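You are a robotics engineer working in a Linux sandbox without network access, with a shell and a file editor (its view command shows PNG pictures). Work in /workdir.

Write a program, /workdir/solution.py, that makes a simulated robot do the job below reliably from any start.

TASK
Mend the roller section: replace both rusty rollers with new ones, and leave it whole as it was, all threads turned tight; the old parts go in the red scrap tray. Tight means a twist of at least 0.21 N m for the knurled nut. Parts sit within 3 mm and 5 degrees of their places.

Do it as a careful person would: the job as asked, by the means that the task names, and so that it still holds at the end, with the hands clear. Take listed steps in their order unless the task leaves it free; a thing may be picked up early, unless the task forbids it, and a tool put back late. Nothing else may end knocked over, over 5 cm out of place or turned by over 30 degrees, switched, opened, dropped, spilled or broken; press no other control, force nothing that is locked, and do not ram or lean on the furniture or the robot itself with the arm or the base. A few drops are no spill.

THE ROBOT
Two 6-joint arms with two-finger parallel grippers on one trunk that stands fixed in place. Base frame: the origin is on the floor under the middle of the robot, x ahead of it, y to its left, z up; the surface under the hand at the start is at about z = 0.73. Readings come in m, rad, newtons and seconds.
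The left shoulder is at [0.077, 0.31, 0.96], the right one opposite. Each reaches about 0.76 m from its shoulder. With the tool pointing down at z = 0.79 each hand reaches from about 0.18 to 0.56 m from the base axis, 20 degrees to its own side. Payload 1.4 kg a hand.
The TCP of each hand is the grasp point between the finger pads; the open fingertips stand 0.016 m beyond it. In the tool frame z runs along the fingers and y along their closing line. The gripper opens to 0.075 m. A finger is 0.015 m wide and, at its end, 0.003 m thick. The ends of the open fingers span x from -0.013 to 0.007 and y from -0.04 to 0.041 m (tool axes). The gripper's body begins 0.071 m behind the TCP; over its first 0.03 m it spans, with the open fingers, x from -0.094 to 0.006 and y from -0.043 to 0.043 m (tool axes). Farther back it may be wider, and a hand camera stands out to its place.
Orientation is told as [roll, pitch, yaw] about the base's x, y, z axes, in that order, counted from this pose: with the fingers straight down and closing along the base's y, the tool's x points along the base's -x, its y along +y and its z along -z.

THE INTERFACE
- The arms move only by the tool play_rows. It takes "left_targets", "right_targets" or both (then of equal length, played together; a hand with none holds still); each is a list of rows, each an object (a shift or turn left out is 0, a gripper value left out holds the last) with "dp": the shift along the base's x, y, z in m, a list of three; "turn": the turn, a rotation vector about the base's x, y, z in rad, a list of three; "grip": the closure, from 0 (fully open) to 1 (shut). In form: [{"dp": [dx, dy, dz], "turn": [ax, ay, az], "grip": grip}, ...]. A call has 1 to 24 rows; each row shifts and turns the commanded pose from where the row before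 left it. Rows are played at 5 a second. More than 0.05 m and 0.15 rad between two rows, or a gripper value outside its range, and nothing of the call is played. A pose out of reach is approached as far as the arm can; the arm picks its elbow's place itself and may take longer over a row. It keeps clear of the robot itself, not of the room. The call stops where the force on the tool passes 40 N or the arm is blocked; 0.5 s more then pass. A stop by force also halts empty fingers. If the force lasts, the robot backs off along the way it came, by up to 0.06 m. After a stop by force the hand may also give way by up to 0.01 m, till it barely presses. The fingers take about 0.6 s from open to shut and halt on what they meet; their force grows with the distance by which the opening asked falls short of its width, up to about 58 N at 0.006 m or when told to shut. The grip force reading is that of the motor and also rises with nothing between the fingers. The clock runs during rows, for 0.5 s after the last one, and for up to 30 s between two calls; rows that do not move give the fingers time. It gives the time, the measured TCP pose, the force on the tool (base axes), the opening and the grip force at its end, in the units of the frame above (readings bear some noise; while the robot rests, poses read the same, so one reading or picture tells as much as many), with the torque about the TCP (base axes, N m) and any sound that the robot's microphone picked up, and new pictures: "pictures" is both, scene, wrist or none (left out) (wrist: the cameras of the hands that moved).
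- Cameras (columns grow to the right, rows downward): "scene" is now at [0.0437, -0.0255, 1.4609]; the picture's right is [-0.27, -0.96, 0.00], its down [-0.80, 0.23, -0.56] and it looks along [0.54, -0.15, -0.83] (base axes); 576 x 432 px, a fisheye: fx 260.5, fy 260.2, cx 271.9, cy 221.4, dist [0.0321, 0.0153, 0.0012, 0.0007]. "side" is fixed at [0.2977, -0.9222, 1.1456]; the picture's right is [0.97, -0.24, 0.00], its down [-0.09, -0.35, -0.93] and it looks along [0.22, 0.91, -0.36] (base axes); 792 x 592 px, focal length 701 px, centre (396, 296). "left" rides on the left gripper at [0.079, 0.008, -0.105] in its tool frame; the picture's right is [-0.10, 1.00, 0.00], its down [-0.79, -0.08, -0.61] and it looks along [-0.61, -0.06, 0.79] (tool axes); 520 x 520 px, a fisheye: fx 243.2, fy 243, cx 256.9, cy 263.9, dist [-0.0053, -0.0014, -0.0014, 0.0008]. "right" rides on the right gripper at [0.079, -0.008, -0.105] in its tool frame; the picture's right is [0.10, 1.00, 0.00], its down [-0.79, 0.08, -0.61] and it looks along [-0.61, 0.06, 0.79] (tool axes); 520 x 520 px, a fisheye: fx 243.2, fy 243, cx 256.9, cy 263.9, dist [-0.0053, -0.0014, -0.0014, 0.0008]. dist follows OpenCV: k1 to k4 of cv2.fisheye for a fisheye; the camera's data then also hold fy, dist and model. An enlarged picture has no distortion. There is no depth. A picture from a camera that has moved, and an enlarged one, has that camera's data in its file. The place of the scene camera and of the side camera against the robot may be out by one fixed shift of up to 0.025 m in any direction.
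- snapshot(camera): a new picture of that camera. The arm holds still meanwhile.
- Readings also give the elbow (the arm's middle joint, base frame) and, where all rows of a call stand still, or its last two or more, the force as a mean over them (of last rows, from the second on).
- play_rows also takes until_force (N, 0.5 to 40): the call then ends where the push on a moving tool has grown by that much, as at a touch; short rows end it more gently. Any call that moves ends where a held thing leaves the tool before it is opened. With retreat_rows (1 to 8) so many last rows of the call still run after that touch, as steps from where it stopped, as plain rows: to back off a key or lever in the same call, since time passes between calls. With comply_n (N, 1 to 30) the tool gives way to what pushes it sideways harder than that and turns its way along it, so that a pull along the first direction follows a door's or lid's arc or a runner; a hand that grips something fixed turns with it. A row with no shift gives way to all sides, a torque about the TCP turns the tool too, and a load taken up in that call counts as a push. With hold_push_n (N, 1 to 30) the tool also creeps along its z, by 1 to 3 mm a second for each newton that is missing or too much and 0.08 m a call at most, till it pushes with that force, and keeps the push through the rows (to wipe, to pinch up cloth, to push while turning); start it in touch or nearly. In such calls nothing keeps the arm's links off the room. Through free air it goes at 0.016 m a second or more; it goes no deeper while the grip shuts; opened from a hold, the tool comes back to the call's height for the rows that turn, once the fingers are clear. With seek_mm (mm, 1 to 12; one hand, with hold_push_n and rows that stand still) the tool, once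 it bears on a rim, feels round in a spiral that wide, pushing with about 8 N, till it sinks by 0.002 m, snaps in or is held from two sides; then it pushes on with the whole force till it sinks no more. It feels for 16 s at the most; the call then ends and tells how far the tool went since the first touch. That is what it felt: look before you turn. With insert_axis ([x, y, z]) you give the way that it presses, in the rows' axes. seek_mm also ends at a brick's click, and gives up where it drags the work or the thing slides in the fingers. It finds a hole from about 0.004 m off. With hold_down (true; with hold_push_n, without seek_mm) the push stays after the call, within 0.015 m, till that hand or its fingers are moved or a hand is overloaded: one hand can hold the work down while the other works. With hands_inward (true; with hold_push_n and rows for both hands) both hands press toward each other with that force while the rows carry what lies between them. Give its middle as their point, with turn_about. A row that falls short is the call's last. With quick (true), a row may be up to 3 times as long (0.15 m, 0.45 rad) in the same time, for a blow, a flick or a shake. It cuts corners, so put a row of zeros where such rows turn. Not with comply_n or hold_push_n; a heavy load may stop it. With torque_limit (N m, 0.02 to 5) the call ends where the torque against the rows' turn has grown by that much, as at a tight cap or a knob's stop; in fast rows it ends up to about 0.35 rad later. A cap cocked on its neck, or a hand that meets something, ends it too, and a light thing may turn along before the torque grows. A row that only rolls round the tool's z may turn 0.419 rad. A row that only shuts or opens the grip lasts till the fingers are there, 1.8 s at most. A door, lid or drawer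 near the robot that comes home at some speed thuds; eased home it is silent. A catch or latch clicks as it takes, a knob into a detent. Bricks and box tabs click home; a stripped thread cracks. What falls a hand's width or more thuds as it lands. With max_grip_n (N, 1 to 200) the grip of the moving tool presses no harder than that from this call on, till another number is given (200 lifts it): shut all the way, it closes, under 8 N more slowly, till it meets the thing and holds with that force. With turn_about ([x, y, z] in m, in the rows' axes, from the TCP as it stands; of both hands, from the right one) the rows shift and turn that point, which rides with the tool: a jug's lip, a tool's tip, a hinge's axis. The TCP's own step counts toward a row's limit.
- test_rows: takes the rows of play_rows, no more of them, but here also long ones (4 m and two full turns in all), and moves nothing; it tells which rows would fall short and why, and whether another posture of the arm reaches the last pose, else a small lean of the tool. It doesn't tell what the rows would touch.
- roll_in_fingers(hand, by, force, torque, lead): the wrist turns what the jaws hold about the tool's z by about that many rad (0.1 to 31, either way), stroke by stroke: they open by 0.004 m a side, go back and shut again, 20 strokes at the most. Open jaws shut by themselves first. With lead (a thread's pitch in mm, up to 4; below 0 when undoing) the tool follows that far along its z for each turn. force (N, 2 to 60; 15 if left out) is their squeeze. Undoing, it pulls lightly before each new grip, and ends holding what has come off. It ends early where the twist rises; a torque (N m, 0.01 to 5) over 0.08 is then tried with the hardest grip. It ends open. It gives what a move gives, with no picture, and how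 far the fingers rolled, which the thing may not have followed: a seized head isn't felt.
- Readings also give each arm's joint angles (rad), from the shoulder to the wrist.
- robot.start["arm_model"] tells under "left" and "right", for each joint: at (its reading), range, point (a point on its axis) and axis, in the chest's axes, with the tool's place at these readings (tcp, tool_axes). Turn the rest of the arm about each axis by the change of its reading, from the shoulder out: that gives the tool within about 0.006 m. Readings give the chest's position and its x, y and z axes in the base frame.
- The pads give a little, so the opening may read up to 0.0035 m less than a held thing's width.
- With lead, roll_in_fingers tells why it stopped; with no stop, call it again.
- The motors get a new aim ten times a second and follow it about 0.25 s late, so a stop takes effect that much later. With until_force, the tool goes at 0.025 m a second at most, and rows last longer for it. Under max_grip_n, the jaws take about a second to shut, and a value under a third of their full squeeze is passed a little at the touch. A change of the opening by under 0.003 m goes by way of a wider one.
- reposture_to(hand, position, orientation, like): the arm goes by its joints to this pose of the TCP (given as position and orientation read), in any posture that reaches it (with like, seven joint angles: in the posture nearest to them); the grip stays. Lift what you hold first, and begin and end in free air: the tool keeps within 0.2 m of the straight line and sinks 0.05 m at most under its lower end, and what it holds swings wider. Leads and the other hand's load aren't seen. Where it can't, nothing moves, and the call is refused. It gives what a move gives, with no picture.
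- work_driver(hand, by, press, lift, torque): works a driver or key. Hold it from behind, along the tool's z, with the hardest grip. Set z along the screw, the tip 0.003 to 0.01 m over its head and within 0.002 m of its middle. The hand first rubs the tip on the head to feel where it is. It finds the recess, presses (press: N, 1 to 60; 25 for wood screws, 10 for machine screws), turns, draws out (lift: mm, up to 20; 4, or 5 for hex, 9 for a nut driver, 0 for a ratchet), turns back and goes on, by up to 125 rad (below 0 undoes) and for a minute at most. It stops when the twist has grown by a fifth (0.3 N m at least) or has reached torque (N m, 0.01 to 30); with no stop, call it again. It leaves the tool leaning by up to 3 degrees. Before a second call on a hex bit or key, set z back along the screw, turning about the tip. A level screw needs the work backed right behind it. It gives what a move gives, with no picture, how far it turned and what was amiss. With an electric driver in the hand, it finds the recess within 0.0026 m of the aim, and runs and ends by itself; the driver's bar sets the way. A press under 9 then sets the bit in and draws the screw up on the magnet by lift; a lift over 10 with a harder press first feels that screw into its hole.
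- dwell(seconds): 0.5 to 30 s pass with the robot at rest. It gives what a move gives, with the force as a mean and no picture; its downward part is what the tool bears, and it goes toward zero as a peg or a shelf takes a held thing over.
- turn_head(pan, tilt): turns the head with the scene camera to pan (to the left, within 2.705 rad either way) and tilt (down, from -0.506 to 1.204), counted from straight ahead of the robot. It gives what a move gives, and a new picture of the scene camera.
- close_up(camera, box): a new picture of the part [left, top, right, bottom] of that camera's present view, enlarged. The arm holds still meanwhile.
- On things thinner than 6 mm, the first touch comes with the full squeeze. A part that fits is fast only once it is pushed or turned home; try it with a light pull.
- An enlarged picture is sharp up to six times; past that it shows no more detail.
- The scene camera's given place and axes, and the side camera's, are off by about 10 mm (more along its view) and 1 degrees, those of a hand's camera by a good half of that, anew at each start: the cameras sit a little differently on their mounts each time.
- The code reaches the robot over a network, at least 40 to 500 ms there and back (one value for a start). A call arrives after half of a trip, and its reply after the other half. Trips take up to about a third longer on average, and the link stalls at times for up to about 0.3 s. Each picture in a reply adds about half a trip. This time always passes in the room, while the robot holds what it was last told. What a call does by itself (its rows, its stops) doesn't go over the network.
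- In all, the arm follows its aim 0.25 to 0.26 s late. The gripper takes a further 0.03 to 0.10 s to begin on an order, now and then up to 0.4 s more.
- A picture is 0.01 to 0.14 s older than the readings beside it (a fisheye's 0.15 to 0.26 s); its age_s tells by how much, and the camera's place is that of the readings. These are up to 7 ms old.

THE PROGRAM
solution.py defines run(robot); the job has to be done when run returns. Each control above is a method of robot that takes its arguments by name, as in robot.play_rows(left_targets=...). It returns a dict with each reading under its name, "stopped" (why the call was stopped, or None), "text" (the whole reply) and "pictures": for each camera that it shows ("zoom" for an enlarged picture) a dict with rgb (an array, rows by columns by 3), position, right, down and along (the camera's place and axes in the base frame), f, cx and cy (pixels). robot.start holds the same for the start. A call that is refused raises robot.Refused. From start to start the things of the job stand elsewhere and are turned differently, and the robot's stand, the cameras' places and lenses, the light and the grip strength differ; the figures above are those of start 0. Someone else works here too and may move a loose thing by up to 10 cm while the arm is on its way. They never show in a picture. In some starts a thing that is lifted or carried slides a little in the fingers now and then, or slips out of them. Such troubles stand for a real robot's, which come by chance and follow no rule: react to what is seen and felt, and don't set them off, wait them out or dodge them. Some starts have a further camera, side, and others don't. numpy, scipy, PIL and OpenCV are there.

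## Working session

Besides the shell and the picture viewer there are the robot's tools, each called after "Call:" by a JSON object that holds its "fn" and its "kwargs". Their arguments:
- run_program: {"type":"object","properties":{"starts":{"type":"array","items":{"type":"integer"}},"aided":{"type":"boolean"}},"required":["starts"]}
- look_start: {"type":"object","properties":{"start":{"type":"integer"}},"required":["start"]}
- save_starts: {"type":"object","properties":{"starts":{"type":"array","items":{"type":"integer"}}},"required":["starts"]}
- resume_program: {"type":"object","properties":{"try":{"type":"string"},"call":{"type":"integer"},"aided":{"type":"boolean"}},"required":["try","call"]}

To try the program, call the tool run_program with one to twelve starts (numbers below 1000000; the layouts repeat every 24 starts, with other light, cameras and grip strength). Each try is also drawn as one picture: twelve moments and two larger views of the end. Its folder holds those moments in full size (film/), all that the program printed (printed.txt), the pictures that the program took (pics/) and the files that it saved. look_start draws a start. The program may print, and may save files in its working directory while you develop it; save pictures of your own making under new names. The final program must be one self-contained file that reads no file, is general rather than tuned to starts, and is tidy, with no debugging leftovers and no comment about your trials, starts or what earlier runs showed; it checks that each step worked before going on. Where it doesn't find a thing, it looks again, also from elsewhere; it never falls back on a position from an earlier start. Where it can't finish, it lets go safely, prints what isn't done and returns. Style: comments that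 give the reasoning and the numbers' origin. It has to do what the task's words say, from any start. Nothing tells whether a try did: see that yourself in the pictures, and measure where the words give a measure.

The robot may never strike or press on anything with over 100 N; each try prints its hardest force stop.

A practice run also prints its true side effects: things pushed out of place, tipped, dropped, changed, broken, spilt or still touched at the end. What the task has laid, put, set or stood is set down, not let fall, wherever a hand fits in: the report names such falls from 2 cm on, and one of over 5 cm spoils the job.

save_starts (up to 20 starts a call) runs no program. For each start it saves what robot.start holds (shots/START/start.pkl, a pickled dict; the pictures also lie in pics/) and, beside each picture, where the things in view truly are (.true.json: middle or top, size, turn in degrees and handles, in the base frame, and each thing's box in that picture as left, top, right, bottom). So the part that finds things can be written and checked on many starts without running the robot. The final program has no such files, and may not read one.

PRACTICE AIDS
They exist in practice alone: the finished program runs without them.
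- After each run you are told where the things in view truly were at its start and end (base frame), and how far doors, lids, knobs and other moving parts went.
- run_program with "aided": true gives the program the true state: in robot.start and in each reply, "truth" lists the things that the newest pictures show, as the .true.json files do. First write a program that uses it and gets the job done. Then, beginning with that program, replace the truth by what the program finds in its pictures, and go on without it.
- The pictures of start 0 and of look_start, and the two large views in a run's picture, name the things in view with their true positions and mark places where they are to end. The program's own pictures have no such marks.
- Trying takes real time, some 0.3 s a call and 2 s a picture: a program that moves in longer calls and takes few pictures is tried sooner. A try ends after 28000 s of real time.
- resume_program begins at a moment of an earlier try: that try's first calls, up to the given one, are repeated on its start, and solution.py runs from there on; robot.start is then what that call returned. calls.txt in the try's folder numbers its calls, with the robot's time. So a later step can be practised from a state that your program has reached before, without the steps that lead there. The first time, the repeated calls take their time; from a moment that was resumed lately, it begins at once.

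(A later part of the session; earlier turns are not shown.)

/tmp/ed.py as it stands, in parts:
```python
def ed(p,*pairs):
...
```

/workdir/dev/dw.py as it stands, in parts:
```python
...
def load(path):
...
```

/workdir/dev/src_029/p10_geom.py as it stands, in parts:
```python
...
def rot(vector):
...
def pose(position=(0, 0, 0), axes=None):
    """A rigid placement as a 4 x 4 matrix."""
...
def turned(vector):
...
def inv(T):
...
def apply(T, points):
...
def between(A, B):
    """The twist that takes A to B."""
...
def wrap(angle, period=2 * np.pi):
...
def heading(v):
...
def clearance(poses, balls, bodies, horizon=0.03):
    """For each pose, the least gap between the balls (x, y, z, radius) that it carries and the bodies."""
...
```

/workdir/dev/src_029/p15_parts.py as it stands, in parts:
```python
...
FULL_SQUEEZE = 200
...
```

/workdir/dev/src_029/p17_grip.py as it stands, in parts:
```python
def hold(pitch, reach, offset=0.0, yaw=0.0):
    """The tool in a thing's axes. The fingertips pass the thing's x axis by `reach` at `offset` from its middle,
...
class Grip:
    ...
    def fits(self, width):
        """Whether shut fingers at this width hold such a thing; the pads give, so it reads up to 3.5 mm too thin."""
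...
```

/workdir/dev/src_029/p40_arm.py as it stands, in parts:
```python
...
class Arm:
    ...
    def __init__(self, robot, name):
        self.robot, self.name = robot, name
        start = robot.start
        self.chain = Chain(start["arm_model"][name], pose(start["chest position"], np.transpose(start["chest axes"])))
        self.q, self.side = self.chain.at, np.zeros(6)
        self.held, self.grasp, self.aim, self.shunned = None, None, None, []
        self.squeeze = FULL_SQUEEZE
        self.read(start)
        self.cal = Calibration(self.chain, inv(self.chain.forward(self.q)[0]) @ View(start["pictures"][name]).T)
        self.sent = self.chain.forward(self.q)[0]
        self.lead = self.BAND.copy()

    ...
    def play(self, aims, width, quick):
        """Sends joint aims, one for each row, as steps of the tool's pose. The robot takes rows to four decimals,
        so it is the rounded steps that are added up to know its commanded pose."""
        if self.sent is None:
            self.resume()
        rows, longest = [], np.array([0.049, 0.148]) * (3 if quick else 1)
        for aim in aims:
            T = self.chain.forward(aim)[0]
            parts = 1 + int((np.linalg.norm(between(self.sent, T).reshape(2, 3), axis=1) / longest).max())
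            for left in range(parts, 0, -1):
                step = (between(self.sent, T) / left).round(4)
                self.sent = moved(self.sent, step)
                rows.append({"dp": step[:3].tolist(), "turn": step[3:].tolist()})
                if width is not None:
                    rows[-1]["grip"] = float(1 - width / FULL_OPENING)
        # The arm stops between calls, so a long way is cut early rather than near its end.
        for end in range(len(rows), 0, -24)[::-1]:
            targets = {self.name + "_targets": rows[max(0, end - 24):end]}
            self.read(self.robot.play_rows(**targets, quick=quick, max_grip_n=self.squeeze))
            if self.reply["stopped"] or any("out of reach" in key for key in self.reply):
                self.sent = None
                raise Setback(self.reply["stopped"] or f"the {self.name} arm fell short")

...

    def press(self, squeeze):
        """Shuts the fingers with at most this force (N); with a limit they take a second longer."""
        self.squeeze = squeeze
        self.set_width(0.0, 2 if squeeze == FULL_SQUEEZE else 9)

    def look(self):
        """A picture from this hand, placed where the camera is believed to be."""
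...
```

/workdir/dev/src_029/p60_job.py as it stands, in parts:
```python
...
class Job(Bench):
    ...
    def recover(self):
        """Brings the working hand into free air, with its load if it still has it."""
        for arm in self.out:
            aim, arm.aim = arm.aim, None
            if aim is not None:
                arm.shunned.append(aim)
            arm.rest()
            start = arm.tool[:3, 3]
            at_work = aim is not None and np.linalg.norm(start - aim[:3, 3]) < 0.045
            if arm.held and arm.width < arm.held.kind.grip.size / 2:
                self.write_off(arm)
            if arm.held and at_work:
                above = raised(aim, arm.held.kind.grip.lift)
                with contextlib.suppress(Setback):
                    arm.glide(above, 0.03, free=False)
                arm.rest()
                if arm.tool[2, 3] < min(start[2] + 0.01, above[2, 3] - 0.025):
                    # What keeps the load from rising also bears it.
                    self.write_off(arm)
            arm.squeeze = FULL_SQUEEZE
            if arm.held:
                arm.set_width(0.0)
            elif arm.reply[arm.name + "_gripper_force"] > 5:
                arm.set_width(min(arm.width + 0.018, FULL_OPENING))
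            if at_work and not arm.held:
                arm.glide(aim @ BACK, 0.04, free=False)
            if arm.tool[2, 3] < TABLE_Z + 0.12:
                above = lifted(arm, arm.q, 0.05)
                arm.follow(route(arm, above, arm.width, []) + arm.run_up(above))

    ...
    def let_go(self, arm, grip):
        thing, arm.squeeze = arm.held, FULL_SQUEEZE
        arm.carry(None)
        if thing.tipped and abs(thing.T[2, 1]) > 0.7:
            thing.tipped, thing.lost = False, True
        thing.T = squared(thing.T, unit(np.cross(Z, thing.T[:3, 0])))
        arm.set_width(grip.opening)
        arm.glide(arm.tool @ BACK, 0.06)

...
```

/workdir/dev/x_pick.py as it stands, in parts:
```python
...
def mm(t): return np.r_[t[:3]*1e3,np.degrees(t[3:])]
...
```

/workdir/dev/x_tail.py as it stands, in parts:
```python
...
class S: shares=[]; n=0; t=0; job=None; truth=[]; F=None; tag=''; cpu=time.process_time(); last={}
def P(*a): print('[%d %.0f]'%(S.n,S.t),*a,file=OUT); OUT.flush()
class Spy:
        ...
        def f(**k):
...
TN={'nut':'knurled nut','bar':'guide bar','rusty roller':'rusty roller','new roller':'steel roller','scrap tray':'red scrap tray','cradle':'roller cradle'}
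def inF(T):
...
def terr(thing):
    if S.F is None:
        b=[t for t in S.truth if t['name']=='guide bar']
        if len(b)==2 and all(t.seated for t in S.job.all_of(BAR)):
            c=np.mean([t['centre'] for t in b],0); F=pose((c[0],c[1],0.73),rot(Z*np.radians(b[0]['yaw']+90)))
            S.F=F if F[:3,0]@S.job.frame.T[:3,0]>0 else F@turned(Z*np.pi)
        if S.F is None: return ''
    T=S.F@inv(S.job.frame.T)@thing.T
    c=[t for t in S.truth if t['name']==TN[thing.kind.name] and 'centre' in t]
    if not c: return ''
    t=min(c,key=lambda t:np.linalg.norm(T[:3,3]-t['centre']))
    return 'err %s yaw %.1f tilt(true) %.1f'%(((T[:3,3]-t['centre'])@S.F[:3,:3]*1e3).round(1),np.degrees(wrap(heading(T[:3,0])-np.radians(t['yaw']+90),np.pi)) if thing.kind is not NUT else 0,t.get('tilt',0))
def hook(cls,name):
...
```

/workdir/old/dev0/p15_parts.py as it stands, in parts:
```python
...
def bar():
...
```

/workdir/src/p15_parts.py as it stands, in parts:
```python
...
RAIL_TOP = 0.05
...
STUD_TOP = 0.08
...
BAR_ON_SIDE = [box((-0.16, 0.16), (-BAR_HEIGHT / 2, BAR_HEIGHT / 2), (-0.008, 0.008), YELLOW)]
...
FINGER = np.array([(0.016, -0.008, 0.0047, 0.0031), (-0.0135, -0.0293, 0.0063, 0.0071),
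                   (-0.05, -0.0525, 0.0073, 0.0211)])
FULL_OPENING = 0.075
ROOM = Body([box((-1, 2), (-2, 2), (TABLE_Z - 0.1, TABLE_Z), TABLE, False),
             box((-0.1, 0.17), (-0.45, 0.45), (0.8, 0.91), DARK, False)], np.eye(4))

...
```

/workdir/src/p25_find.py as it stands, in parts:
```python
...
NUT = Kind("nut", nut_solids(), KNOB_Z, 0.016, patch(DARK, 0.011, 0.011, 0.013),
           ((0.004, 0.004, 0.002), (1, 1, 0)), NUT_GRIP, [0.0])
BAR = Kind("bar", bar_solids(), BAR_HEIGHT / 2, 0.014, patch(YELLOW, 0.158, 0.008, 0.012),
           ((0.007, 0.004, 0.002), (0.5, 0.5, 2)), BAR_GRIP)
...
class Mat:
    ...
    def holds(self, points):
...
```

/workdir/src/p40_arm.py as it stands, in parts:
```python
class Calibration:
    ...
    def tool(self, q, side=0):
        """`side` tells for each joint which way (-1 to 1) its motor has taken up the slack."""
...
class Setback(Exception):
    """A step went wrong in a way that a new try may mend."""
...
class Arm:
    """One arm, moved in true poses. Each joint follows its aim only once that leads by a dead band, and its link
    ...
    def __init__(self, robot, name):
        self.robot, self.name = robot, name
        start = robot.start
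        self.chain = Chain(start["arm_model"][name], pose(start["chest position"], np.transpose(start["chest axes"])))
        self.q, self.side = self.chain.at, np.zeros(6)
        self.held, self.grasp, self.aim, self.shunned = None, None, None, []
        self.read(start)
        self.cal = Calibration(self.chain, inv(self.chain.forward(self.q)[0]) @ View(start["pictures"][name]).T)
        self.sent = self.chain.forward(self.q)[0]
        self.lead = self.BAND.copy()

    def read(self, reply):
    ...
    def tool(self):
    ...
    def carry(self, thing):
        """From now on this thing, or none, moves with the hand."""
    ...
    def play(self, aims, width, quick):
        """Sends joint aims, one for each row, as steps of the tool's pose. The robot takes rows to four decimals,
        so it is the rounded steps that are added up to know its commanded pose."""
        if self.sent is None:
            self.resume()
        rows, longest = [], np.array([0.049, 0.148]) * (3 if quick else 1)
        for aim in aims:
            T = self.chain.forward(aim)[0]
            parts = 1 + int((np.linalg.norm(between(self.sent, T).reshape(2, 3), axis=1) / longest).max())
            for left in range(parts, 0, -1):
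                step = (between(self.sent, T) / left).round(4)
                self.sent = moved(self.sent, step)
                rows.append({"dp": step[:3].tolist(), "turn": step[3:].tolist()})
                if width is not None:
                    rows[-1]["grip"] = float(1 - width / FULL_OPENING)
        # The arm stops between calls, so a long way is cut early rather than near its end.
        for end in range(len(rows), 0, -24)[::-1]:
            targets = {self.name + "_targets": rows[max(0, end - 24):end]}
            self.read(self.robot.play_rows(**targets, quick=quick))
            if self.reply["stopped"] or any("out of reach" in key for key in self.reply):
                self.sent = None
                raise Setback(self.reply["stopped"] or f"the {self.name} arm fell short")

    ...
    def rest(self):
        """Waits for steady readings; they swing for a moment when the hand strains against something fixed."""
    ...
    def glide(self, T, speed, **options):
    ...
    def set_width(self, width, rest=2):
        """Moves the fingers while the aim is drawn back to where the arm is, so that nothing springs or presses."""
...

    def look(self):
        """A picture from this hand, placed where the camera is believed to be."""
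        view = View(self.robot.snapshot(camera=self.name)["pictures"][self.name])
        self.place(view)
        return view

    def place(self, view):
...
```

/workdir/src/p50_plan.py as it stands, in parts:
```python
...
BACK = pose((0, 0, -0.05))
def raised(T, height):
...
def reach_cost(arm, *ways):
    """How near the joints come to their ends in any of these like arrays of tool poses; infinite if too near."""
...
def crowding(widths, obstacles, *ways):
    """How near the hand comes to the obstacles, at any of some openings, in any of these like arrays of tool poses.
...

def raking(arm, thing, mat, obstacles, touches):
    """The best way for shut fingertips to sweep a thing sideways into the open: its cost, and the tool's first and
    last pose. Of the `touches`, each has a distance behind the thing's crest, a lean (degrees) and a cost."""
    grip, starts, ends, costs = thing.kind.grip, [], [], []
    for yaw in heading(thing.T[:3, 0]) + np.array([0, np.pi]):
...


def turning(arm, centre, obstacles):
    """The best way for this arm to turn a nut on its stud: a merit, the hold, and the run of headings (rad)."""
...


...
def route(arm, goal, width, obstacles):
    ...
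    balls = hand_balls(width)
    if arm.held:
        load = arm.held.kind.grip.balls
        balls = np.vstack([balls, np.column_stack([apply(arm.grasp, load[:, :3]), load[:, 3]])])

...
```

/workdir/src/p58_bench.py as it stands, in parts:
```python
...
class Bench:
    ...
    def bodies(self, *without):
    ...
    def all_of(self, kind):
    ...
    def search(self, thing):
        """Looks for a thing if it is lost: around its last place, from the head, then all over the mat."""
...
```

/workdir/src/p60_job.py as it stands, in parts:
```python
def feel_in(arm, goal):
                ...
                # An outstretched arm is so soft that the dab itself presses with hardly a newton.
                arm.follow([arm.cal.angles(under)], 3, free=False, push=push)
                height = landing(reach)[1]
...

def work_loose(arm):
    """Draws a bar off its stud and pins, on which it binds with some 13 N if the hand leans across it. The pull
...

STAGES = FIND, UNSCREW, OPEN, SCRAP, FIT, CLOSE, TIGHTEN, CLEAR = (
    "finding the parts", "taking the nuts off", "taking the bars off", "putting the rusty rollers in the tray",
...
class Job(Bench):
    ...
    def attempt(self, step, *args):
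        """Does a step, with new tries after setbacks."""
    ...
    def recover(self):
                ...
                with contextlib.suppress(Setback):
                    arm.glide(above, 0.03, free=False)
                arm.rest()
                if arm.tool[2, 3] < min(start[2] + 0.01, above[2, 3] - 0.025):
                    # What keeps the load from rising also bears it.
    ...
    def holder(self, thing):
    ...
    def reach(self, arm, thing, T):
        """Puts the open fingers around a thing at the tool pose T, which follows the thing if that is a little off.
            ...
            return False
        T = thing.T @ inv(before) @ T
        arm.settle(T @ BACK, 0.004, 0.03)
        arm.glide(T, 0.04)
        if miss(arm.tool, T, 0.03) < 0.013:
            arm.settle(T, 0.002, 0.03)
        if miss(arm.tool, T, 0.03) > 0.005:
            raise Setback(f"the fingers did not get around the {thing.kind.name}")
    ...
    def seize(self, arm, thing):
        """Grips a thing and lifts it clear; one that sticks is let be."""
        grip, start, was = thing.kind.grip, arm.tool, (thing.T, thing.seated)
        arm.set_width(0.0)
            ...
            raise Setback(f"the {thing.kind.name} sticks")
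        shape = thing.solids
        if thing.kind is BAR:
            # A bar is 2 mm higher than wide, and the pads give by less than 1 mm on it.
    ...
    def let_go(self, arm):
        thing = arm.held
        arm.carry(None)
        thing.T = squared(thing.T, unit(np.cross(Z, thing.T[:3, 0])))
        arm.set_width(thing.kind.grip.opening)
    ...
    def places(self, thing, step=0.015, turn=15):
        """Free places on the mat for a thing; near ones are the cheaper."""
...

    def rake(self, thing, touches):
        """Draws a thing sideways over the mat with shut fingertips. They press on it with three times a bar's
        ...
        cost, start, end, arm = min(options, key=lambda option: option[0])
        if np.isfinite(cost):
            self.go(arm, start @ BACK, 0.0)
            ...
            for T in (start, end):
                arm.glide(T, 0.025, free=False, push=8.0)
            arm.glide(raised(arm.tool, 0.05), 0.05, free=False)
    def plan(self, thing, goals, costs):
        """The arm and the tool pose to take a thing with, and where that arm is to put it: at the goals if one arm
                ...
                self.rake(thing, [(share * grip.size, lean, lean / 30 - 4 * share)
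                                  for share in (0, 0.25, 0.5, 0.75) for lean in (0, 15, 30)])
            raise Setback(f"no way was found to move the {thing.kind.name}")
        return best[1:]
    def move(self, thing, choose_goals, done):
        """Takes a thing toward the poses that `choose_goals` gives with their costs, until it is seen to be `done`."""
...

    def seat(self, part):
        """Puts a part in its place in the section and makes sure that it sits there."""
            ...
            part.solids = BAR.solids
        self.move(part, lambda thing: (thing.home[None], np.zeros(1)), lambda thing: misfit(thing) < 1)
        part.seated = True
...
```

```bash
cd /workdir; python3 - <<'E'
exec(open('/workdir/dev/ed.py').read())
ed('src/p50_plan.py',
('''def raking(''','''def turning('''),
'''def raking(arms, thing, place, mat, obstacles, touches):
    """The best way for shut fingertips to sweep a thing at some place sideways into the open: its cost, the arm, and
    the tool's first and last pose. Each of the `touches` is a distance behind the thing's crest, a lean (degrees)
    and a cost."""
    grip, starts, ends, costs = thing.kind.grip, [], [], []
    for yaw in heading(place[:3, 0]) + np.array([0, np.pi]):
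        T = pose(place[:3, 3], rot(Z * yaw))
        room = clearance((T @ pose(0.03 * Y))[None], grip.balls, [b for b in obstacles if b is not ROOM], 0.06)[0]
        # A roller rolls on for a little after the sweep, and must stay on the mat too.
        room *= mat.holds(apply(T, [(side * grip.span, 0.03 + 1.25 * grip.size, 0) for side in (-0.7, 0.7)])).all()
        for (back, lean, cost), pitch, turn in itertools.product(touches, (0, 25, 45), (0, 180)):
            crest = pose((0, -back, thing.high[2])) @ turned(-X * np.radians(lean))
            starts.append(T @ crest @ hold(pitch, 0, 0, turn))
            ends.append(pose(T[:3, 1] * (0.035 + back)) @ starts[-1])
            costs.append((0.06 / room if room > 0.004 else np.inf) + cost + pitch / 45)
    ways = np.array(starts), np.array(ends), np.array(starts) @ BACK
    costs = costs + crowding([0.0], obstacles, *ways) + [reach_cost(arm, *ways) for arm in arms]
    i, j = np.unravel_index(costs.argmin(), costs.shape)
    return costs[i, j], arms[i], starts[j], ends[j]


''')
ed('src/p40_arm.py',
'''        self.read(start)
        self.cal''','''        self.squeeze = FULL_SQUEEZE
        self.read(start)
        self.cal''',
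', quick=quick))',', quick=quick, max_grip_n=self.squeeze))',
'''    def look(self):''','''    def press(self, squeeze):
        """Shuts the fingers with at most this force (N); with a limit they take a second longer."""
        self.squeeze = squeeze
        self.set_width(0.0, 2 if squeeze == FULL_SQUEEZE else 9)

    def look(self):''')
ed('src/p15_parts.py','FULL_OPENING = 0.075\n','FULL_OPENING = 0.075\nFULL_SQUEEZE = 200\n')
ed('src/p60_job.py',
('''def work_loose(arm):''','''STAGES ='''),
'''def binds(thing, T):
    """Whether the tool at T twists a bar against its stud and pins, which let it roll by 6 degrees at most."""
    return thing.kind is BAR and np.linalg.norm(thing.T[:2, 3] - thing.home[:2, 3]) < 0.008 and abs(T[2, 1]) > 0.11


def work_loose(arm):
    """Draws a bar off its stud although it binds. The pull (N) grows only while the bar stays, and the aim keeps
    just ahead of it, since the soft arm leaps when it comes free."""
    start, risen, pull = arm.tool, 0.0, 0.0
    while risen < STUD_TOP - RAIL_TOP and pull < 13:
        arm.glide(raised(start, risen + 0.008), 0.03, free=False, push=-pull)
        before, risen = risen, max(risen, arm.tool[2, 3] - start[2, 3])
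        pull += 2 * (risen < before + 0.003)


''',
'''            if arm.held:
                arm.set_width(0.0)''','''            arm.squeeze = FULL_SQUEEZE
            if arm.held:
                arm.set_width(0.0)''',
'''        T = thing.T @ inv(before) @ T
''','''        T = thing.T @ inv(before) @ T
        if binds(thing, T):
            # The twist grows with the hold's depth, so the fingertips stop just above the bar's middle.
            lowest = apply(T, [(x, 0, FINGER[0, 0]) for x in FINGER[0, 1:3]])[:, 2].min()
            T = T @ pose(Z * (thing.T[2, 3] + 0.001 - lowest) / T[2, 2])
''',
('''        grip, start, was = thing.kind.grip''','''        arm.glide(above, 0.03, free=False)
        arm.rest()
        if thing.T'''),
'''        grip, start, was, binding = thing.kind.grip, arm.tool, (thing.T, thing.seated), binds(thing, arm.tool)
        arm.press(30 if binding else FULL_SQUEEZE)
        if not grip.fits(arm.width - 0.003 * binding):
            raise Setback(f"the fingers did not close on the {thing.kind.name}")
        arm.carry(thing)
        thing.seated, above = False, raised(arm.tool, grip.lift)
        if binding:
            work_loose(arm)
''',
'''        shape = thing.solids
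''','''        if binding:
            arm.press(FULL_SQUEEZE)
        shape = thing.solids
''',
'''        thing = arm.held
        arm.carry(None)
        thing.T = sq''','''        thing, arm.squeeze = arm.held, FULL_SQUEEZE
        arm.carry(None)
        thing.T = sq''',
('''    def rake(self, thing, touches):''','''        if np.isfinite(cost):'''),
'''    def rake(self, thing, touches, push):
        """Draws a thing sideways over the mat with shut fingertips, which press on it with this push (N)."""
        cost, arm, start, end = raking(self.arms, thing, thing.T, self.mat, self.bodies(thing), touches)
''',
'free=False, push=8.0)','free=False, push=push)',
'for lean in (0, 15, 30)])\n            raise','for lean in (0, 15, 30)], 8.0)\n            raise',
('''    def seat(self, part):''','''        self.move(part, lambda'''),
'''    def stand_up(self, bar):
        """Lays a bar that is on its side where there is room, and tips it over. Fingertips that press on its middle
        would only slide, so they draw it by the front edge of its top. The next grip tells whether it went over."""
        touches = [(-0.004, 15, 0)]

        def goals(thing):
            poses, costs = (each[:80] for each in self.places(thing, 0.03, 30))
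            sweeps = [raking(self.arms, thing, T, self.mat, self.bodies(thing), touches)[0] for T in poses]
            return poses, costs + np.minimum(sweeps, 30)

        self.move(bar, goals, self.on_mat)
        self.rake(bar, touches, 13.0)
        bar.solids = BAR.solids

    def seat(self, part):
        """Puts a part in its place in the section and makes sure that it sits there."""
        if part.solids is BAR_ON_SIDE:
            self.stand_up(part)
''')
E
cat > dev/e13.py <<'E'

# trials: a bar on its side; far bar with a force ramp
class Cap(Exception): pass
@hook(Arm,'play')
def _(f,s,*a):
    if S.n>CFG.get('cap',420): raise Cap()
    return f(s,*a)
CFG=json.load(open('/workdir/dev/cfg.json'))
class I: sq=30
@hook(Arm,'press')
def _(f,s,q): return f(s,I.sq if q==30 else q)
def tr(job,t):
    if S.F is None: return '',None
    c=[x for x in S.truth if x['name']==TN[t.kind.name] and 'centre' in x]
    if not c: return '',None
    x=min(c,key=lambda x:np.linalg.norm(t.T[:3,3]-x['centre'])); return '%s yaw %.1f tilt %s'%((apply(inv(S.F),x['centre'])*1e3).round(1),np.degrees(wrap(np.radians(x['yaw'])-heading(S.F[:3,0]),np.pi)),x.get('tilt')),x.get('tilt')
def pick(job,thing):
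    job.search(thing)
    if job.holder(thing): return
    arm,T,stops,costs=job.plan(thing,*job.places(thing))
    if not job.reach(arm,thing,T): raise Setback('moved')
    job.seize(arm,thing)
def extra(job):
    rng=np.random.default_rng(int(abs(job.frame.T[0,3])*1e7)); far=job.frame.T[0,3]>0.52 and abs(job.frame.T[1,3])<0.25
    k=int(far); nut=job.all_of(NUT)[k]; bar=job.all_of(BAR)[k]; n=7
    P('STEP 7 nut'); job.attempt(job.take_off,nut); job.reserved={}
    try:
      for i in range(9):
        n+=1; t0=S.t
        if far:
            I.sq=(30,20,42)[i%3]; P('STEP',n,'far',I.sq); job.attempt(pick,job,bar); P('RESULT pick',I.sq,'setbacks',job.setbacks)
        else:
            P('STEP',n,'tip'); job.attempt(job.park,bar); bar.solids=BAR_ON_SIDE; job.attempt(pick,job,bar); bar.solids=BAR_ON_SIDE
            job.attempt(job.stand_up,bar); job.attempt(job.search,bar); P('RESULT tipped',tr(job,bar)[0]); t0=S.t
        job.attempt(job.seat,bar); job.look(job.out[0]); P('RESULT seat setbacks',job.setbacks,tr(job,bar)[0],'%.0f s'%(S.t-t0))
    except Cap: pass
E
cat >> dev/x_tail.py <<'E'
@hook(Job,'rake')
def _(f,s,t,touches,push):
    c,a,A,B=raking(s.arms,t,t.T,s.mat,s.bodies(t),touches)
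    P(' RAKE',t.kind.name,inF(t.T),'cost %.1f'%c,'pitch %.0f'%np.degrees(np.arcsin(A[:3,2]@t.T[:3,0])),terr(t))
    g=Arm.glide; zs=[]; W=inv(pose(t.T[:3,3],rot(Z*heading((B-A)[:3,3]))))
    def spy(a,*x,**k): g(a,*x,**k); zs.append('%s F%s'%((apply(W@a.tool,(-0.003,0,0.016))*1e3).round(1)[::2],np.round(a.reply[a.name+'_contact_force'])))
    Arm.glide=spy
    try: f(s,t,touches,push)
    finally: Arm.glide=g; P('   ',*zs)
_wl=work_loose
def work_loose(arm):
    g=Arm.glide; o=[]; A=arm.tool; low=apply(A,[(x,0,0.016) for x in FINGER[0,1:3]])[:,2].min()-arm.held.T[2,3]
    def spy(a,*x,**k): g(a,*x,**k); d=mm(between(A,a.tool)); o.append('%.0f:%.0f'%(-k['push'],d[2]))
    Arm.glide=spy
    try: _wl(arm)
    finally: Arm.glide=g; P(' LOOSE sq',arm.squeeze,'low %.1f'%(low*1e3),'w %.1f'%(arm.width*1e3),*o)
E
dev/mk.sh '{"until":7,"cap":330}' dev/e13.py
```

```text
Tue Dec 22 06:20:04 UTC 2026
```

Call:
{"fn": "run_program", "kwargs": {"starts": [172,196,220,121,122,130], "aided": true}}

```text
start 172: the program ran to its end; ended at 1027 s after 331 calls; force stops 0; side effects: rr bar1 is still touched; picture: runs/031_start172/film.png
truly, at the start (base frame, m): steel roller middle [0.436, 0.271, 0.75], turned -73.0 degrees; steel roller middle [0.545, -0.105, 0.774], turned -90.0 degrees; steel roller middle [0.417, 0.061, 0.75], turned 93.0 degrees; steel roller middle [0.545, -0.245, 0.774], turned -90.0 degrees; guide bar middle [0.452, -0.14, 0.789], turned -90.0 degrees; guide bar middle [0.638, -0.14, 0.789], turned -90.0 degrees; knurled nut middle [0.452, -0.14, 0.808], turned -90.0 degrees; knurled nut middle [0.638, -0.14, 0.808], turned -90.0 degrees; rusty roller middle [0.545, -0.035, 0.774], turned -90.0 degrees; rusty roller middle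 [0.545, -0.175, 0.774], turned -90.0 degrees; red scrap tray top [0.515, -0.475, 0.733], turned -90.0 degrees; roller cradle middle [0.515, 0.18, 0.74], turned -90.0 degrees
truly, at the end (base frame, m): steel roller middle [0.436, 0.271, 0.75], turned -73.0 degrees; steel roller middle [0.545, -0.105, 0.774], turned -90.0 degrees; steel roller middle [0.417, 0.061, 0.75], turned 93.0 degrees; steel roller middle [0.545, -0.245, 0.774], turned -90.0 degrees; guide bar middle [0.452, -0.14, 0.789], turned -90.0 degrees; guide bar middle [0.638, -0.14, 0.791], turned -90.0 degrees; knurled nut middle [0.452, -0.14, 0.808], turned -90.0 degrees; knurled nut middle [0.373, 0.147, 0.74], turned -59.0 degrees; rusty roller middle [0.545, -0.035, 0.774], turned -90.0 degrees; rusty roller middle [0.545, -0.175, 0.774], turned -90.0 degrees; red scrap tray top [0.515, -0.475, 0.733], turned -90.0 degrees; leaflet middle [0.82, -0.116, 0.863], turned -80.0 degrees; scrap tray middle [0.515, -0.475, 0.752], turned -90.0 degrees; roller cradle middle [0.515, 0.18, 0.74], turned -90.0 degrees; brown mailer right front ear middle [0.363, 0.885, 0.731], turned to -0.0 degrees (shut 90.0, open 0.0); spare reflector middle [0.495, 0.685, 0.739], turned 10.0 degrees
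truly, parts that move: brown mailer right front ear turns from 90 (shut) to 0 (open) degrees: -0 at the start, -0 to -0 on the way, -0 at the end; brown mailer right inner wall turns from 90 (shut) to 0 (open) degrees: 0 at the start, 0 to 0 on the way, 0 at the end; brown mailer right wall top turns from 90 (shut) to 0 (open) degrees: 0 at the start, 0 to 0 on the way, 0 at the end

start 196: the program ran to its end; ended at 1347 s after 332 calls; force stops 0; side effects: rr frame is still touched; picture: runs/031_start196/film.png
truly, at the start (base frame, m): steel roller middle [0.436, 0.271, 0.75], turned -73.0 degrees; steel roller middle [0.545, -0.105, 0.774], turned -90.0 degrees; steel roller middle [0.417, 0.061, 0.75], turned 93.0 degrees; steel roller middle [0.545, -0.245, 0.774], turned -90.0 degrees; guide bar middle [0.452, -0.14, 0.789], turned -90.0 degrees; guide bar middle [0.638, -0.14, 0.789], turned -90.0 degrees; knurled nut middle [0.452, -0.14, 0.808], turned -90.0 degrees; knurled nut middle [0.638, -0.14, 0.808], turned -90.0 degrees; rusty roller middle [0.545, -0.035, 0.774], turned -90.0 degrees; rusty roller middle [0.545, -0.175, 0.774], turned -90.0 degrees; red scrap tray top [0.515, -0.475, 0.733], turned -90.0 degrees; roller cradle middle [0.515, 0.18, 0.74], turned -90.0 degrees; scrap tray middle [0.515, -0.475, 0.752], turned -90.0 degrees
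truly, at the end (base frame, m): steel roller middle [0.436, 0.271, 0.75], turned -73.0 degrees; steel roller middle [0.545, -0.105, 0.774], turned -90.0 degrees; steel roller middle [0.417, 0.061, 0.75], turned 93.0 degrees; steel roller middle [0.545, -0.245, 0.774], turned -90.0 degrees; guide bar middle [0.452, -0.14, 0.789], turned -90.0 degrees; guide bar middle [0.638, -0.14, 0.789], turned -90.0 degrees; knurled nut middle [0.452, -0.14, 0.808], turned -90.0 degrees; knurled nut middle [0.378, 0.153, 0.74], turned -70.0 degrees; rusty roller middle [0.545, -0.035, 0.774], turned -90.0 degrees; rusty roller middle [0.545, -0.175, 0.774], turned -90.0 degrees; red scrap tray top [0.515, -0.475, 0.733], turned -90.0 degrees; leaflet middle [0.82, -0.116, 0.863], turned -80.0 degrees; scrap tray middle [0.515, -0.475, 0.752], turned -90.0 degrees; roller cradle middle [0.515, 0.18, 0.74], turned -90.0 degrees; brown mailer right front ear middle [0.363, 0.885, 0.731], turned to -0.0 degrees (shut 90.0, open 0.0); spare reflector middle [0.495, 0.685, 0.739], turned 10.0 degrees
truly, parts that move: brown mailer right front ear turns from 90 (shut) to 0 (open) degrees: -0 at the start, -0 to -0 on the way, -0 at the end; brown mailer right inner wall turns from 90 (shut) to 0 (open) degrees: 0 at the start, 0 to 0 on the way, 0 at the end; brown mailer right wall top turns from 90 (shut) to 0 (open) degrees: 0 at the start, 0 to 0 on the way, 0 at the end

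start 220: the program ran to its end; ended at 1162 s after 331 calls; force stops 0; side effects: rr bar1 is still touched; picture: runs/031_start220/film.png
truly, at the start (base frame, m): steel roller middle [0.436, 0.271, 0.75], turned -73.0 degrees; steel roller middle [0.545, -0.105, 0.774], turned -90.0 degrees; steel roller middle [0.417, 0.061, 0.75], turned 93.0 degrees; steel roller middle [0.545, -0.245, 0.774], turned -90.0 degrees; guide bar middle [0.452, -0.14, 0.789], turned -90.0 degrees; guide bar middle [0.638, -0.14, 0.789], turned -90.0 degrees; knurled nut middle [0.452, -0.14, 0.808], turned -90.0 degrees; knurled nut middle [0.638, -0.14, 0.808], turned -90.0 degrees; rusty roller middle [0.545, -0.035, 0.774], turned -90.0 degrees; rusty roller middle [0.545, -0.175, 0.774], turned -90.0 degrees; red scrap tray top [0.515, -0.475, 0.733], turned -90.0 degrees; roller cradle middle [0.515, 0.18, 0.74], turned -90.0 degrees
truly, at the end (base frame, m): steel roller middle [0.436, 0.271, 0.75], turned -73.0 degrees; steel roller middle [0.545, -0.105, 0.774], turned -90.0 degrees; steel roller middle [0.417, 0.061, 0.75], turned 93.0 degrees; steel roller middle [0.545, -0.245, 0.774], turned -90.0 degrees; guide bar middle [0.452, -0.14, 0.789], turned -90.0 degrees; guide bar middle [0.639, -0.142, 0.829], turned -90.0 degrees; knurled nut middle [0.452, -0.14, 0.808], turned -90.0 degrees; knurled nut middle [0.376, 0.147, 0.74], turned -17.0 degrees; rusty roller middle [0.545, -0.035, 0.774], turned -90.0 degrees; rusty roller middle [0.545, -0.175, 0.774], turned -90.0 degrees; red scrap tray top [0.515, -0.475, 0.733], turned -90.0 degrees; leaflet middle [0.82, -0.116, 0.863], turned -80.0 degrees; scrap tray middle [0.515, -0.475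, 0.752], turned -90.0 degrees; roller cradle middle [0.515, 0.18, 0.74], turned -90.0 degrees; brown mailer right front ear middle [0.363, 0.885, 0.731], turned to -0.0 degrees (shut 90.0, open 0.0); spare reflector middle [0.495, 0.685, 0.739], turned 10.0 degrees
truly, parts that move: brown mailer right front ear turns from 90 (shut) to 0 (open) degrees: -0 at the start, -0 to -0 on the way, -0 at the end; brown mailer right inner wall turns from 90 (shut) to 0 (open) degrees: 0 at the start, 0 to 0 on the way, 0 at the end; brown mailer right wall top turns from 90 (shut) to 0 (open) degrees: 0 at the start, 0 to 0 on the way, 0 at the end

start 121: the program ran to its end; ended at 905 s after 331 calls; force stops 0; side effects: rr bar0 is still touched; picture: runs/031_start121/film.png
truly, at the start (base frame, m): steel roller middle [0.324, 0.208, 0.758], turned -98.0 degrees; steel roller middle [0.395, -0.155, 0.774], turned -90.0 degrees; steel roller middle [0.518, 0.042, 0.75], turned 126.0 degrees; steel roller middle [0.395, -0.295, 0.774], turned -90.0 degrees; guide bar middle [0.302, -0.19, 0.789], turned -90.0 degrees; guide bar middle [0.488, -0.19, 0.789], turned -90.0 degrees; knurled nut middle [0.302, -0.19, 0.808], turned -90.0 degrees; knurled nut middle [0.488, -0.19, 0.808], turned -90.0 degrees; rusty roller middle [0.395, -0.085, 0.774], turned -90.0 degrees; rusty roller middle [0.395, -0.225, 0.774], turned -90.0 degrees; red scrap tray top [0.365, -0.525, 0.733], turned -90.0 degrees; roller cradle middle [0.319, 0.172, 0.74], turned -98.0 degrees; scrap tray middle [0.365, -0.525, 0.752], turned -90.0 degrees; leaflet middle [0.707, -0.303, 0.863], turned -87.0 degrees
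truly, at the end (base frame, m): steel roller middle [0.324, 0.208, 0.758], turned -98.0 degrees; steel roller middle [0.395, -0.155, 0.774], turned -90.0 degrees; steel roller middle [0.518, 0.042, 0.75], turned 126.0 degrees; steel roller middle [0.395, -0.295, 0.774], turned -90.0 degrees; guide bar middle [0.403, -0.403, 0.739], turned 179.0 degrees; guide bar middle [0.488, -0.19, 0.789], turned -90.0 degrees; knurled nut middle [0.292, 0.039, 0.74], turned -4.0 degrees; knurled nut middle [0.488, -0.19, 0.808], turned -90.0 degrees; rusty roller middle [0.395, -0.085, 0.774], turned -90.0 degrees; rusty roller middle [0.395, -0.225, 0.774], turned -90.0 degrees; red scrap tray top [0.364, -0.537, 0.733], turned -91.0 degrees; scrap tray middle [0.364, -0.537, 0.752], turned -91.0 degrees; leaflet middle [0.707, -0.303, 0.863], turned -87.0 degrees; spare reflector middle [0.345, 0.635, 0.739], turned 10.0 degrees; brown mailer right inner wall middle [0.31, 0.761, 0.731], turned to 0.0 degrees (shut 90.0, open 0.0); brown mailer right front ear middle [0.213, 0.835, 0.731], turned to -0.0 degrees (shut 90.0, open 0.0)
truly, parts that move: brown mailer right inner wall turns from 90 (shut) to 0 (open) degrees: 0 at the start, 0 to 0 on the way, 0 at the end; brown mailer right front ear turns from 90 (shut) to 0 (open) degrees: -0 at the start, -0 to -0 on the way, -0 at the end; brown mailer right wall top turns from 90 (shut) to 0 (open) degrees: 0 at the start, 0 to 0 on the way, 0 at the end; brown mailer right outer wall turns from 90 (shut) to 0 (open) degrees: 0 at the start, 0 to 0 on the way, 0 at the end

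start 122: the program ran to its end; ended at 845 s after 331 calls; force stops 0; side effects: none; picture: runs/031_start122/film.png
truly, at the start (base frame, m): steel roller middle [0.401, 0.44, 0.75], turned -54.0 degrees; steel roller middle [0.445, -0.005, 0.774], turned -90.0 degrees; steel roller middle [0.57, 0.211, 0.75], turned 142.0 degrees; steel roller middle [0.445, -0.145, 0.774], turned -90.0 degrees; guide bar middle [0.352, -0.04, 0.789], turned -90.0 degrees; guide bar middle [0.538, -0.04, 0.789], turned -90.0 degrees; knurled nut middle [0.352, -0.04, 0.808], turned -90.0 degrees; knurled nut middle [0.538, -0.04, 0.808], turned -90.0 degrees; rusty roller middle [0.445, 0.065, 0.774], turned -90.0 degrees; rusty roller middle [0.445, -0.075, 0.774], turned -90.0 degrees; red scrap tray top [0.415, -0.375, 0.733], turned -90.0 degrees; scrap tray middle [0.415, -0.375, 0.752], turned -90.0 degrees; roller cradle middle [0.415, 0.28, 0.74], turned -90.0 degrees; divider middle [0.435, -0.805, 0.786], turned -90.0 degrees
truly, at the end (base frame, m): steel roller middle [0.401, 0.44, 0.75], turned -54.0 degrees; steel roller middle [0.445, -0.005, 0.774], turned -90.0 degrees; steel roller middle [0.57, 0.211, 0.75], turned 142.0 degrees; steel roller middle [0.445, -0.145, 0.774], turned -90.0 degrees; guide bar middle [0.255, 0.165, 0.738], turned -92.0 degrees; guide bar middle [0.538, -0.04, 0.789], turned -90.0 degrees; knurled nut middle [0.259, -0.224, 0.74], turned 32.0 degrees; knurled nut middle [0.538, -0.04, 0.808], turned -90.0 degrees; rusty roller middle [0.445, 0.065, 0.774], turned -90.0 degrees; rusty roller middle [0.445, -0.075, 0.774], turned -90.0 degrees; red scrap tray top [0.415, -0.375, 0.733], turned -90.0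 degrees; roller cradle middle [0.415, 0.28, 0.74], turned -90.0 degrees; divider middle [0.435, -0.805, 0.786], turned -90.0 degrees; slotted stand middle [0.435, -0.855, 0.745], turned -90.0 degrees

start 130: the program ran to its end; ended at 827 s after 331 calls; force stops 0; side effects: none; picture: runs/031_start130/film.png
truly, at the start (base frame, m): steel roller middle [0.455, 0.591, 0.75], turned -139.0 degrees; steel roller middle [0.424, 0.417, 0.774], turned -45.0 degrees; steel roller middle [0.266, 0.354, 0.75], turned -127.0 degrees; steel roller middle [0.523, 0.318, 0.774], turned -45.0 degrees; guide bar middle [0.383, 0.327, 0.789], turned -45.0 degrees; guide bar middle [0.515, 0.458, 0.789], turned -45.0 degrees; knurled nut middle [0.383, 0.327, 0.808], turned -45.0 degrees; knurled nut middle [0.515, 0.458, 0.808], turned -45.0 degrees; rusty roller middle [0.375, 0.467, 0.774], turned -45.0 degrees; rusty roller middle [0.474, 0.368, 0.774], turned -45.0 degrees; red scrap tray top [0.665, 0.134, 0.733], turned -45.0 degrees; roller cradle middle [0.202, 0.598, 0.74], turned -45.0 degrees
truly, at the end (base frame, m): steel roller middle [0.455, 0.591, 0.75], turned -139.0 degrees; steel roller middle [0.424, 0.417, 0.774], turned -45.0 degrees; steel roller middle [0.266, 0.354, 0.75], turned -127.0 degrees; steel roller middle [0.523, 0.318, 0.774], turned -45.0 degrees; guide bar middle [0.413, 0.145, 0.738], turned -47.0 degrees; guide bar middle [0.515, 0.458, 0.789], turned -45.0 degrees; knurled nut middle [0.321, 0.648, 0.74], turned -58.0 degrees; knurled nut middle [0.515, 0.458, 0.808], turned -45.0 degrees; rusty roller middle [0.375, 0.467, 0.774], turned -45.0 degrees; rusty roller middle [0.474, 0.368, 0.774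], turned -45.0 degrees; red scrap tray top [0.665, 0.134, 0.733], turned -45.0 degrees; scrap tray middle [0.665, 0.134, 0.752], turned -45.0 degrees
```

```bash
cd /workdir; cat > dev/g.sh <<'E'
#!/bin/bash
# g.sh RUN pattern : compact grep
echo "== $1"; grep -E "$2" runs/$1/out.txt | sed -e 's/  */ /g' -e 's/\[ /[/g' -e 's/yaw //g' -e 's/RESULT//' -e 's/SETBACK the/!/' -e 's/^\[\([0-9]*\) [0-9]*\]/\1/' | cut -c1-${W:-80} | head -${N:-30}
E
chmod +x dev/g.sh; for s in 172 196 220; do dev/g.sh 031_start$s 'RESULT seat|SETBACK|LOOSE'; done; for s in 121 122 130; do dev/g.sh 031_start$s 'RESULT|SETBACK'; done
```

```text
== 031_start172
130 LOOSE sq 30 low 2.4 w 15.7 0:3 2:3 4:4 6:4 8:5 10:88
162  seat setbacks 0 [93. 0. 59.] -90.0 tilt 0 114 s
174 SETBACK stopped in row 5 (right hand): the held thing left the tool; the com
174 LOOSE sq 20 low 0.5 w 0.0 0:2 2:3 4:15
189 SETBACK stopped in row 5 (right hand): the held thing left the tool; the com
189 LOOSE sq 20 low -0.0 w 0.0 0:2 2:3 4:5
205 LOOSE sq 20 low 0.2 w 16.9 0:2 2:8 2:25 2:31
231  seat setbacks 0 [93. 0. 59.] -90.0 tilt 0 211 s
246 LOOSE sq 42 low 0.4 w 15.5 0:1 2:2 4:3 6:4 8:4 10:5 12:108
270  seat setbacks 0 [93. 0. 59.] -90.0 tilt 0 103 s
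279 LOOSE sq 30 low 1.4 w 15.3 0:3 2:3 4:4 6:51
305  seat setbacks 0 [92. 0. 59.] -90.0 tilt 0 88 s
318 SETBACK stopped in row 5 (right hand): the held thing left the tool; the com
318 LOOSE sq 20 low -0.1 w 0.1 0:3 0:6 2:6 4:18
331 LOOSE sq 20 low 2.8 w 16.1 0:5
== 031_start196
122 SETBACK stopped in row 5 (right hand): the held thing left the tool; the com
122 LOOSE sq 30 low 1.3 w 0.0 0:2 2:3 4:6 6:9
140 LOOSE sq 30 low 1.2 w 15.5 0:3 2:3 4:4 6:5 8:6 10:92
188  seat setbacks 0 [93. 0. 59.] -90.0 tilt 0 225 s
196 SETBACK stopped in row 5 (right hand): the held thing left the tool; the com
196 LOOSE sq 20 low 1.7 w 0.2 0:5 0:7
213 SETBACK stopped in row 5 (right hand): the held thing left the tool; the com
213 LOOSE sq 20 low 0.6 w 0.0 0:5 0:7 2:10 4:17 4:22
230 SETBACK stopped in row 2 (right hand): the held thing left the tool; the com
230 LOOSE sq 20 low 2.8 w 0.0 0:5 0:7
253 SETBACK stopped in row 5 (right hand): the held thing left the tool; the com
253 LOOSE sq 20 low 2.3 w 0.0 0:4 0:8 0:12 0:16 0:16 2:18 4:19
262 SETBACK moved
272 SETBACK stopped in row 5 (right hand): the held thing left the tool; the com
272 LOOSE sq 20 low 1.5 w 0.2 0:3 2:5
286 SETBACK stopped in row 5 (right hand): the held thing left the tool; the com
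286 LOOSE sq 20 low 2.4 w 0.1 0:13
309 SETBACK stopped in row 5 (right hand): the held thing left the tool; the com
309 LOOSE sq 20 low 0.7 w 0.0 0:4 0:3 2:8 2:7 4:16 4:16 6:18 8:20
319 SETBACK moved
323 SETBACK moved
331 ! fingers did not close on the bar
== 031_start220
142 SETBACK stopped in row 5 (right hand): the arm was blocked; the commanded po
142 LOOSE sq 30 low 0.6 w 17.3 0:2 2:2 4:3 6:4 8:4
149 SETBACK stopped in row 9 (right hand): the held thing left the tool; the com
171 LOOSE sq 30 low 1.9 w 15.6 0:5 0:6 2:6 4:7 6:8 8:76
203  seat setbacks 0 [94. 0. 59.] -90.0 tilt 0 227 s
213 SETBACK stopped in row 5 (right hand): the held thing left the tool; the com
213 LOOSE sq 20 low 1.3 w 0.2 0:3 2:12
230 SETBACK stopped in row 5 (right hand): the held thing left the tool; the com
230 LOOSE sq 20 low 2.4 w 0.2 0:7 0:10 0:9
244 SETBACK stopped in row 6 (right hand): the held thing left the tool; the com
244 LOOSE sq 20 low 0.1 w 0.0 0:13 0:14
257 SETBACK stopped in row 4 (right hand): the held thing left the tool; the com
257 LOOSE sq 20 low 2.5 w 0.2 0:18
276 LOOSE sq 20 low 0.8 w 17.1 0:6 0:14 0:27 0:42
311  seat setbacks 0 [93. 0. 59.] -90.0 tilt 0 385 s
327 LOOSE sq 42 low 1.7 w 15.5 0:2 2:2 4:6 4:6 6:6 8:7 10:92
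== 031_start121
117  tipped [-26. -211. 8.] 0.0 tilt 90
124 ! bar lies on its side
170  seat setbacks 1 [-93. -1. 59.] -90.0 tilt 180 120 s
211  tipped [-26. -213. 8.] 0.0 tilt 90
218 ! bar lies on its side
258  seat setbacks 1 [-93. -1. 59.] -90.0 tilt 0 107 s
299  tipped [-26. -211. 8.] 0.0 tilt 90
306 ! bar lies on its side
== 031_start122
125  tipped [-180. 52. 8.] -90.0 tilt 90
132 ! bar lies on its side
160 ! bar lies on its side
201  seat setbacks 2 [-93. 1. 59.] -90.0 tilt 180 167 s
225 SETBACK stopped in row 15 (left hand): the held thing left the tool; the com
241  tipped [-172. 112. 8.] 89.0 tilt 90
248 ! bar lies on its side
253 SETBACK stopped in row 9 (left hand): the held thing left the tool; the comm
276 ! bar lies on its side
305 ! bar lies on its side
== 031_start130
109  tipped [-194.1 -171.5 8. ] 89.0 tilt 90
118 ! bar lies on its side
151 ! bar lies on its side
179 ! bar lies on its side
218  seat setbacks 3 [-93. 0.4 59. ] -90.0 tilt 0 230 s
257  tipped [-193.4 -172.2 8. ] 89.0 tilt 90
264 ! bar lies on its side
292 ! bar lies on its side
318 ! bar lies on its side
```

```bash
cd /workdir; for s in 121 122 130; do echo == $s; grep -A1 -E 'RAKE' runs/031_start$s/out.txt | grep -v '^--' | sed -e 's/  */ /g' -e 's/\[ /[/g' -e 's/yaw [-0-9.]*//g' -e 's/RAKE bar//' -e 's/tilt(true)/t/' -e 's/^\[\([0-9]*\) [0-9]*\]/\1/' | paste - - | sed -e 's/\t[0-9]* \[[^]]*\] F\[[^]]*\]//' -e 's/ \[[^]]*\] F\[[^]]*\]$//' | cut -c1-190; done
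```

```text
== 121
109  [-25.3 -196.6 9. 0.2 0. ] cost 3.6 pitch -0 err [0.7 -1.6 0. ]  t 0.0	111 look r placed 0.63 [0.3 -1.4 -0.8 0.1 -0. 0. ]
137  [9.7 -198.3 9.2 -0. 0.2] cost 4.0 pitch -0 err [0.7 -2.3 1.2]  t 90.0	139 look r placed 0.72 [0.3 -0.9 -0.9 0. -0. 0.1]
203  [-25.9 -197.8 9.2 0.1 0.2] cost 2.1 pitch -0 err [0.1 -1.8 0.2]  t 180.0	205 look r placed 0.64 [0.2 -0.8 -0.3 0.1 0. 0. ]
231  [9.8 -198.7 9.4 -0.2 0. ] cost 2.2 pitch -0 err [0.8 -1.7 1.4]  t 90.0	233 look r placed 0.71 [0.2 -0.7 -0.4 0.1 0. 0. ]
291  [-25.6 -196.3 8.1 -0. -0.2] cost 2.0 pitch 0 err [0.4 -1.3 -0.9]  t 0.0	293 look r placed 0.63 [0.3 -0.9 -0.3 0.1 -0. 0. ]
319  [9.2 -198.6 9.3 -0.7 -0.1] cost 2.1 pitch 0 err [0.2 -2.6 1.3]  t 90.0	321 look r placed 0.73 [0.1 -0.4 -0.4 0.1 0.1 0. ]
== 122
113  [-194.7 52. 8.4 -90. 0.1] cost 1.5 pitch -0 err [0.3 -0. -0.6]  t 0.0	115 look r placed 0.76 [0.6 0.5 0.2 0. -0. -0.1]
145  [-194.7 114.8 8.7 89.9 0.1] cost 1.3 pitch -0 err [-1.7 1.8 0.7]  t 90.0	147 look l placed 0.71 [1. -0.8 -0.1 -0.1 -0.1 0. ]
173  [-193.9 175.6 9.3 -90. -0.1] cost 1.3 pitch 0 err [-1.9 3.6 1.3]  t 90.0	175 look l placed 0.76 [1. 1.1 1.1 -0. -0.1 0. ]
233  [-188.1 112. 9.5 89.3 -0.1] cost 1.5 pitch 0 err [-0.1 0. 0.5]  t 180.0	235 look l placed 0.66 [0.6 -0.5 0.3 0. -0. -0. ]
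259  [-176.9 108.6 9. 88.1 0.1] cost 2.1 pitch -0 err [-0.9 -2.4 1. ]  t 90.0	261 look l placed 0.69 [0.7 -0.5 0.1 0. -0. 0. ]
289  [-162.1 207. 9.6 87.9 0.1] cost 4.2 pitch -25 err [-1.1 3. 1.6]  t 90.0	291 look l placed 0.70 [0.7 -0.6 0.2 -0.1 -0.1 -0. ]
318  [-191.8 205.5 9.1 87.9 0.1] cost 1.4 pitch -0 err [-0.8 1.5 1.1]  t 90.0	320 look l placed 0.73 [0.7 1.2 0.4 0. -0. 0. ]
== 130
101  [-179. -175.7 6.5 89.2 -0.5] cost 1.4 pitch 0 err [-1.2 -3.6 -2.5]  t 0.0	103 look l placed 0.92 [-0.2 0.3 -0.1 -0.1 0.1 -0. ]
134  [-179.6 -170.5 9.4 88.7 -0.1] cost 1.4 pitch 0 err [1.1 62.5 1.4]  t 90.0	136 look l placed 0.91 [0.2 -0.1 -0.1 -0. 0.1 -0.1]
164  [-178.2 -170.4 9.2 88.4 -0.3] cost 1.4 pitch 0 err [-0.4 1.8 1.2]  t 90.0	166 look l placed 0.89 [0.5 -0. 0.2 -0. 0. -0. ]
192  [-201. -149.8 9.9 88.2 -0.2] cost 6.3 pitch 0 err [-1.2 1.9 1.9]  t 90.0	194 look l placed 0.76 [0.8 -0.1 0.8 0. -0. -0. ]
249  [-178.5 -178. 4.9 89.3 -0.7] cost 1.5 pitch 1 err [-1.4 -5.2 -4.1]  t 0.0	251 look l placed 0.88 [0.1 -0. -0.1 -0. 0. -0. ]
277  [-178.9 -171.1 9.6 88.9 -0.3] cost 1.4 pitch 0 err [-0.3 1.8 1.6]  t 90.0	279 look l placed 0.89 [-0. 0.3 0.1 -0. 0. -0. ]
303  [-177.5 -213.6 9.9 88.4 -0.2] cost 1.5 pitch 0 err [-0.4 1.7 1.9]  t 90.0	305 look l placed 0.82 [0.4 -0.3 0.3 0. -0. -0. ]
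331  [-201. -148.2 10.3 87.8 -0.3] cost 7.4 pitch 0 err [-0.5 1.3 2.3]  t 90.0	331 
```

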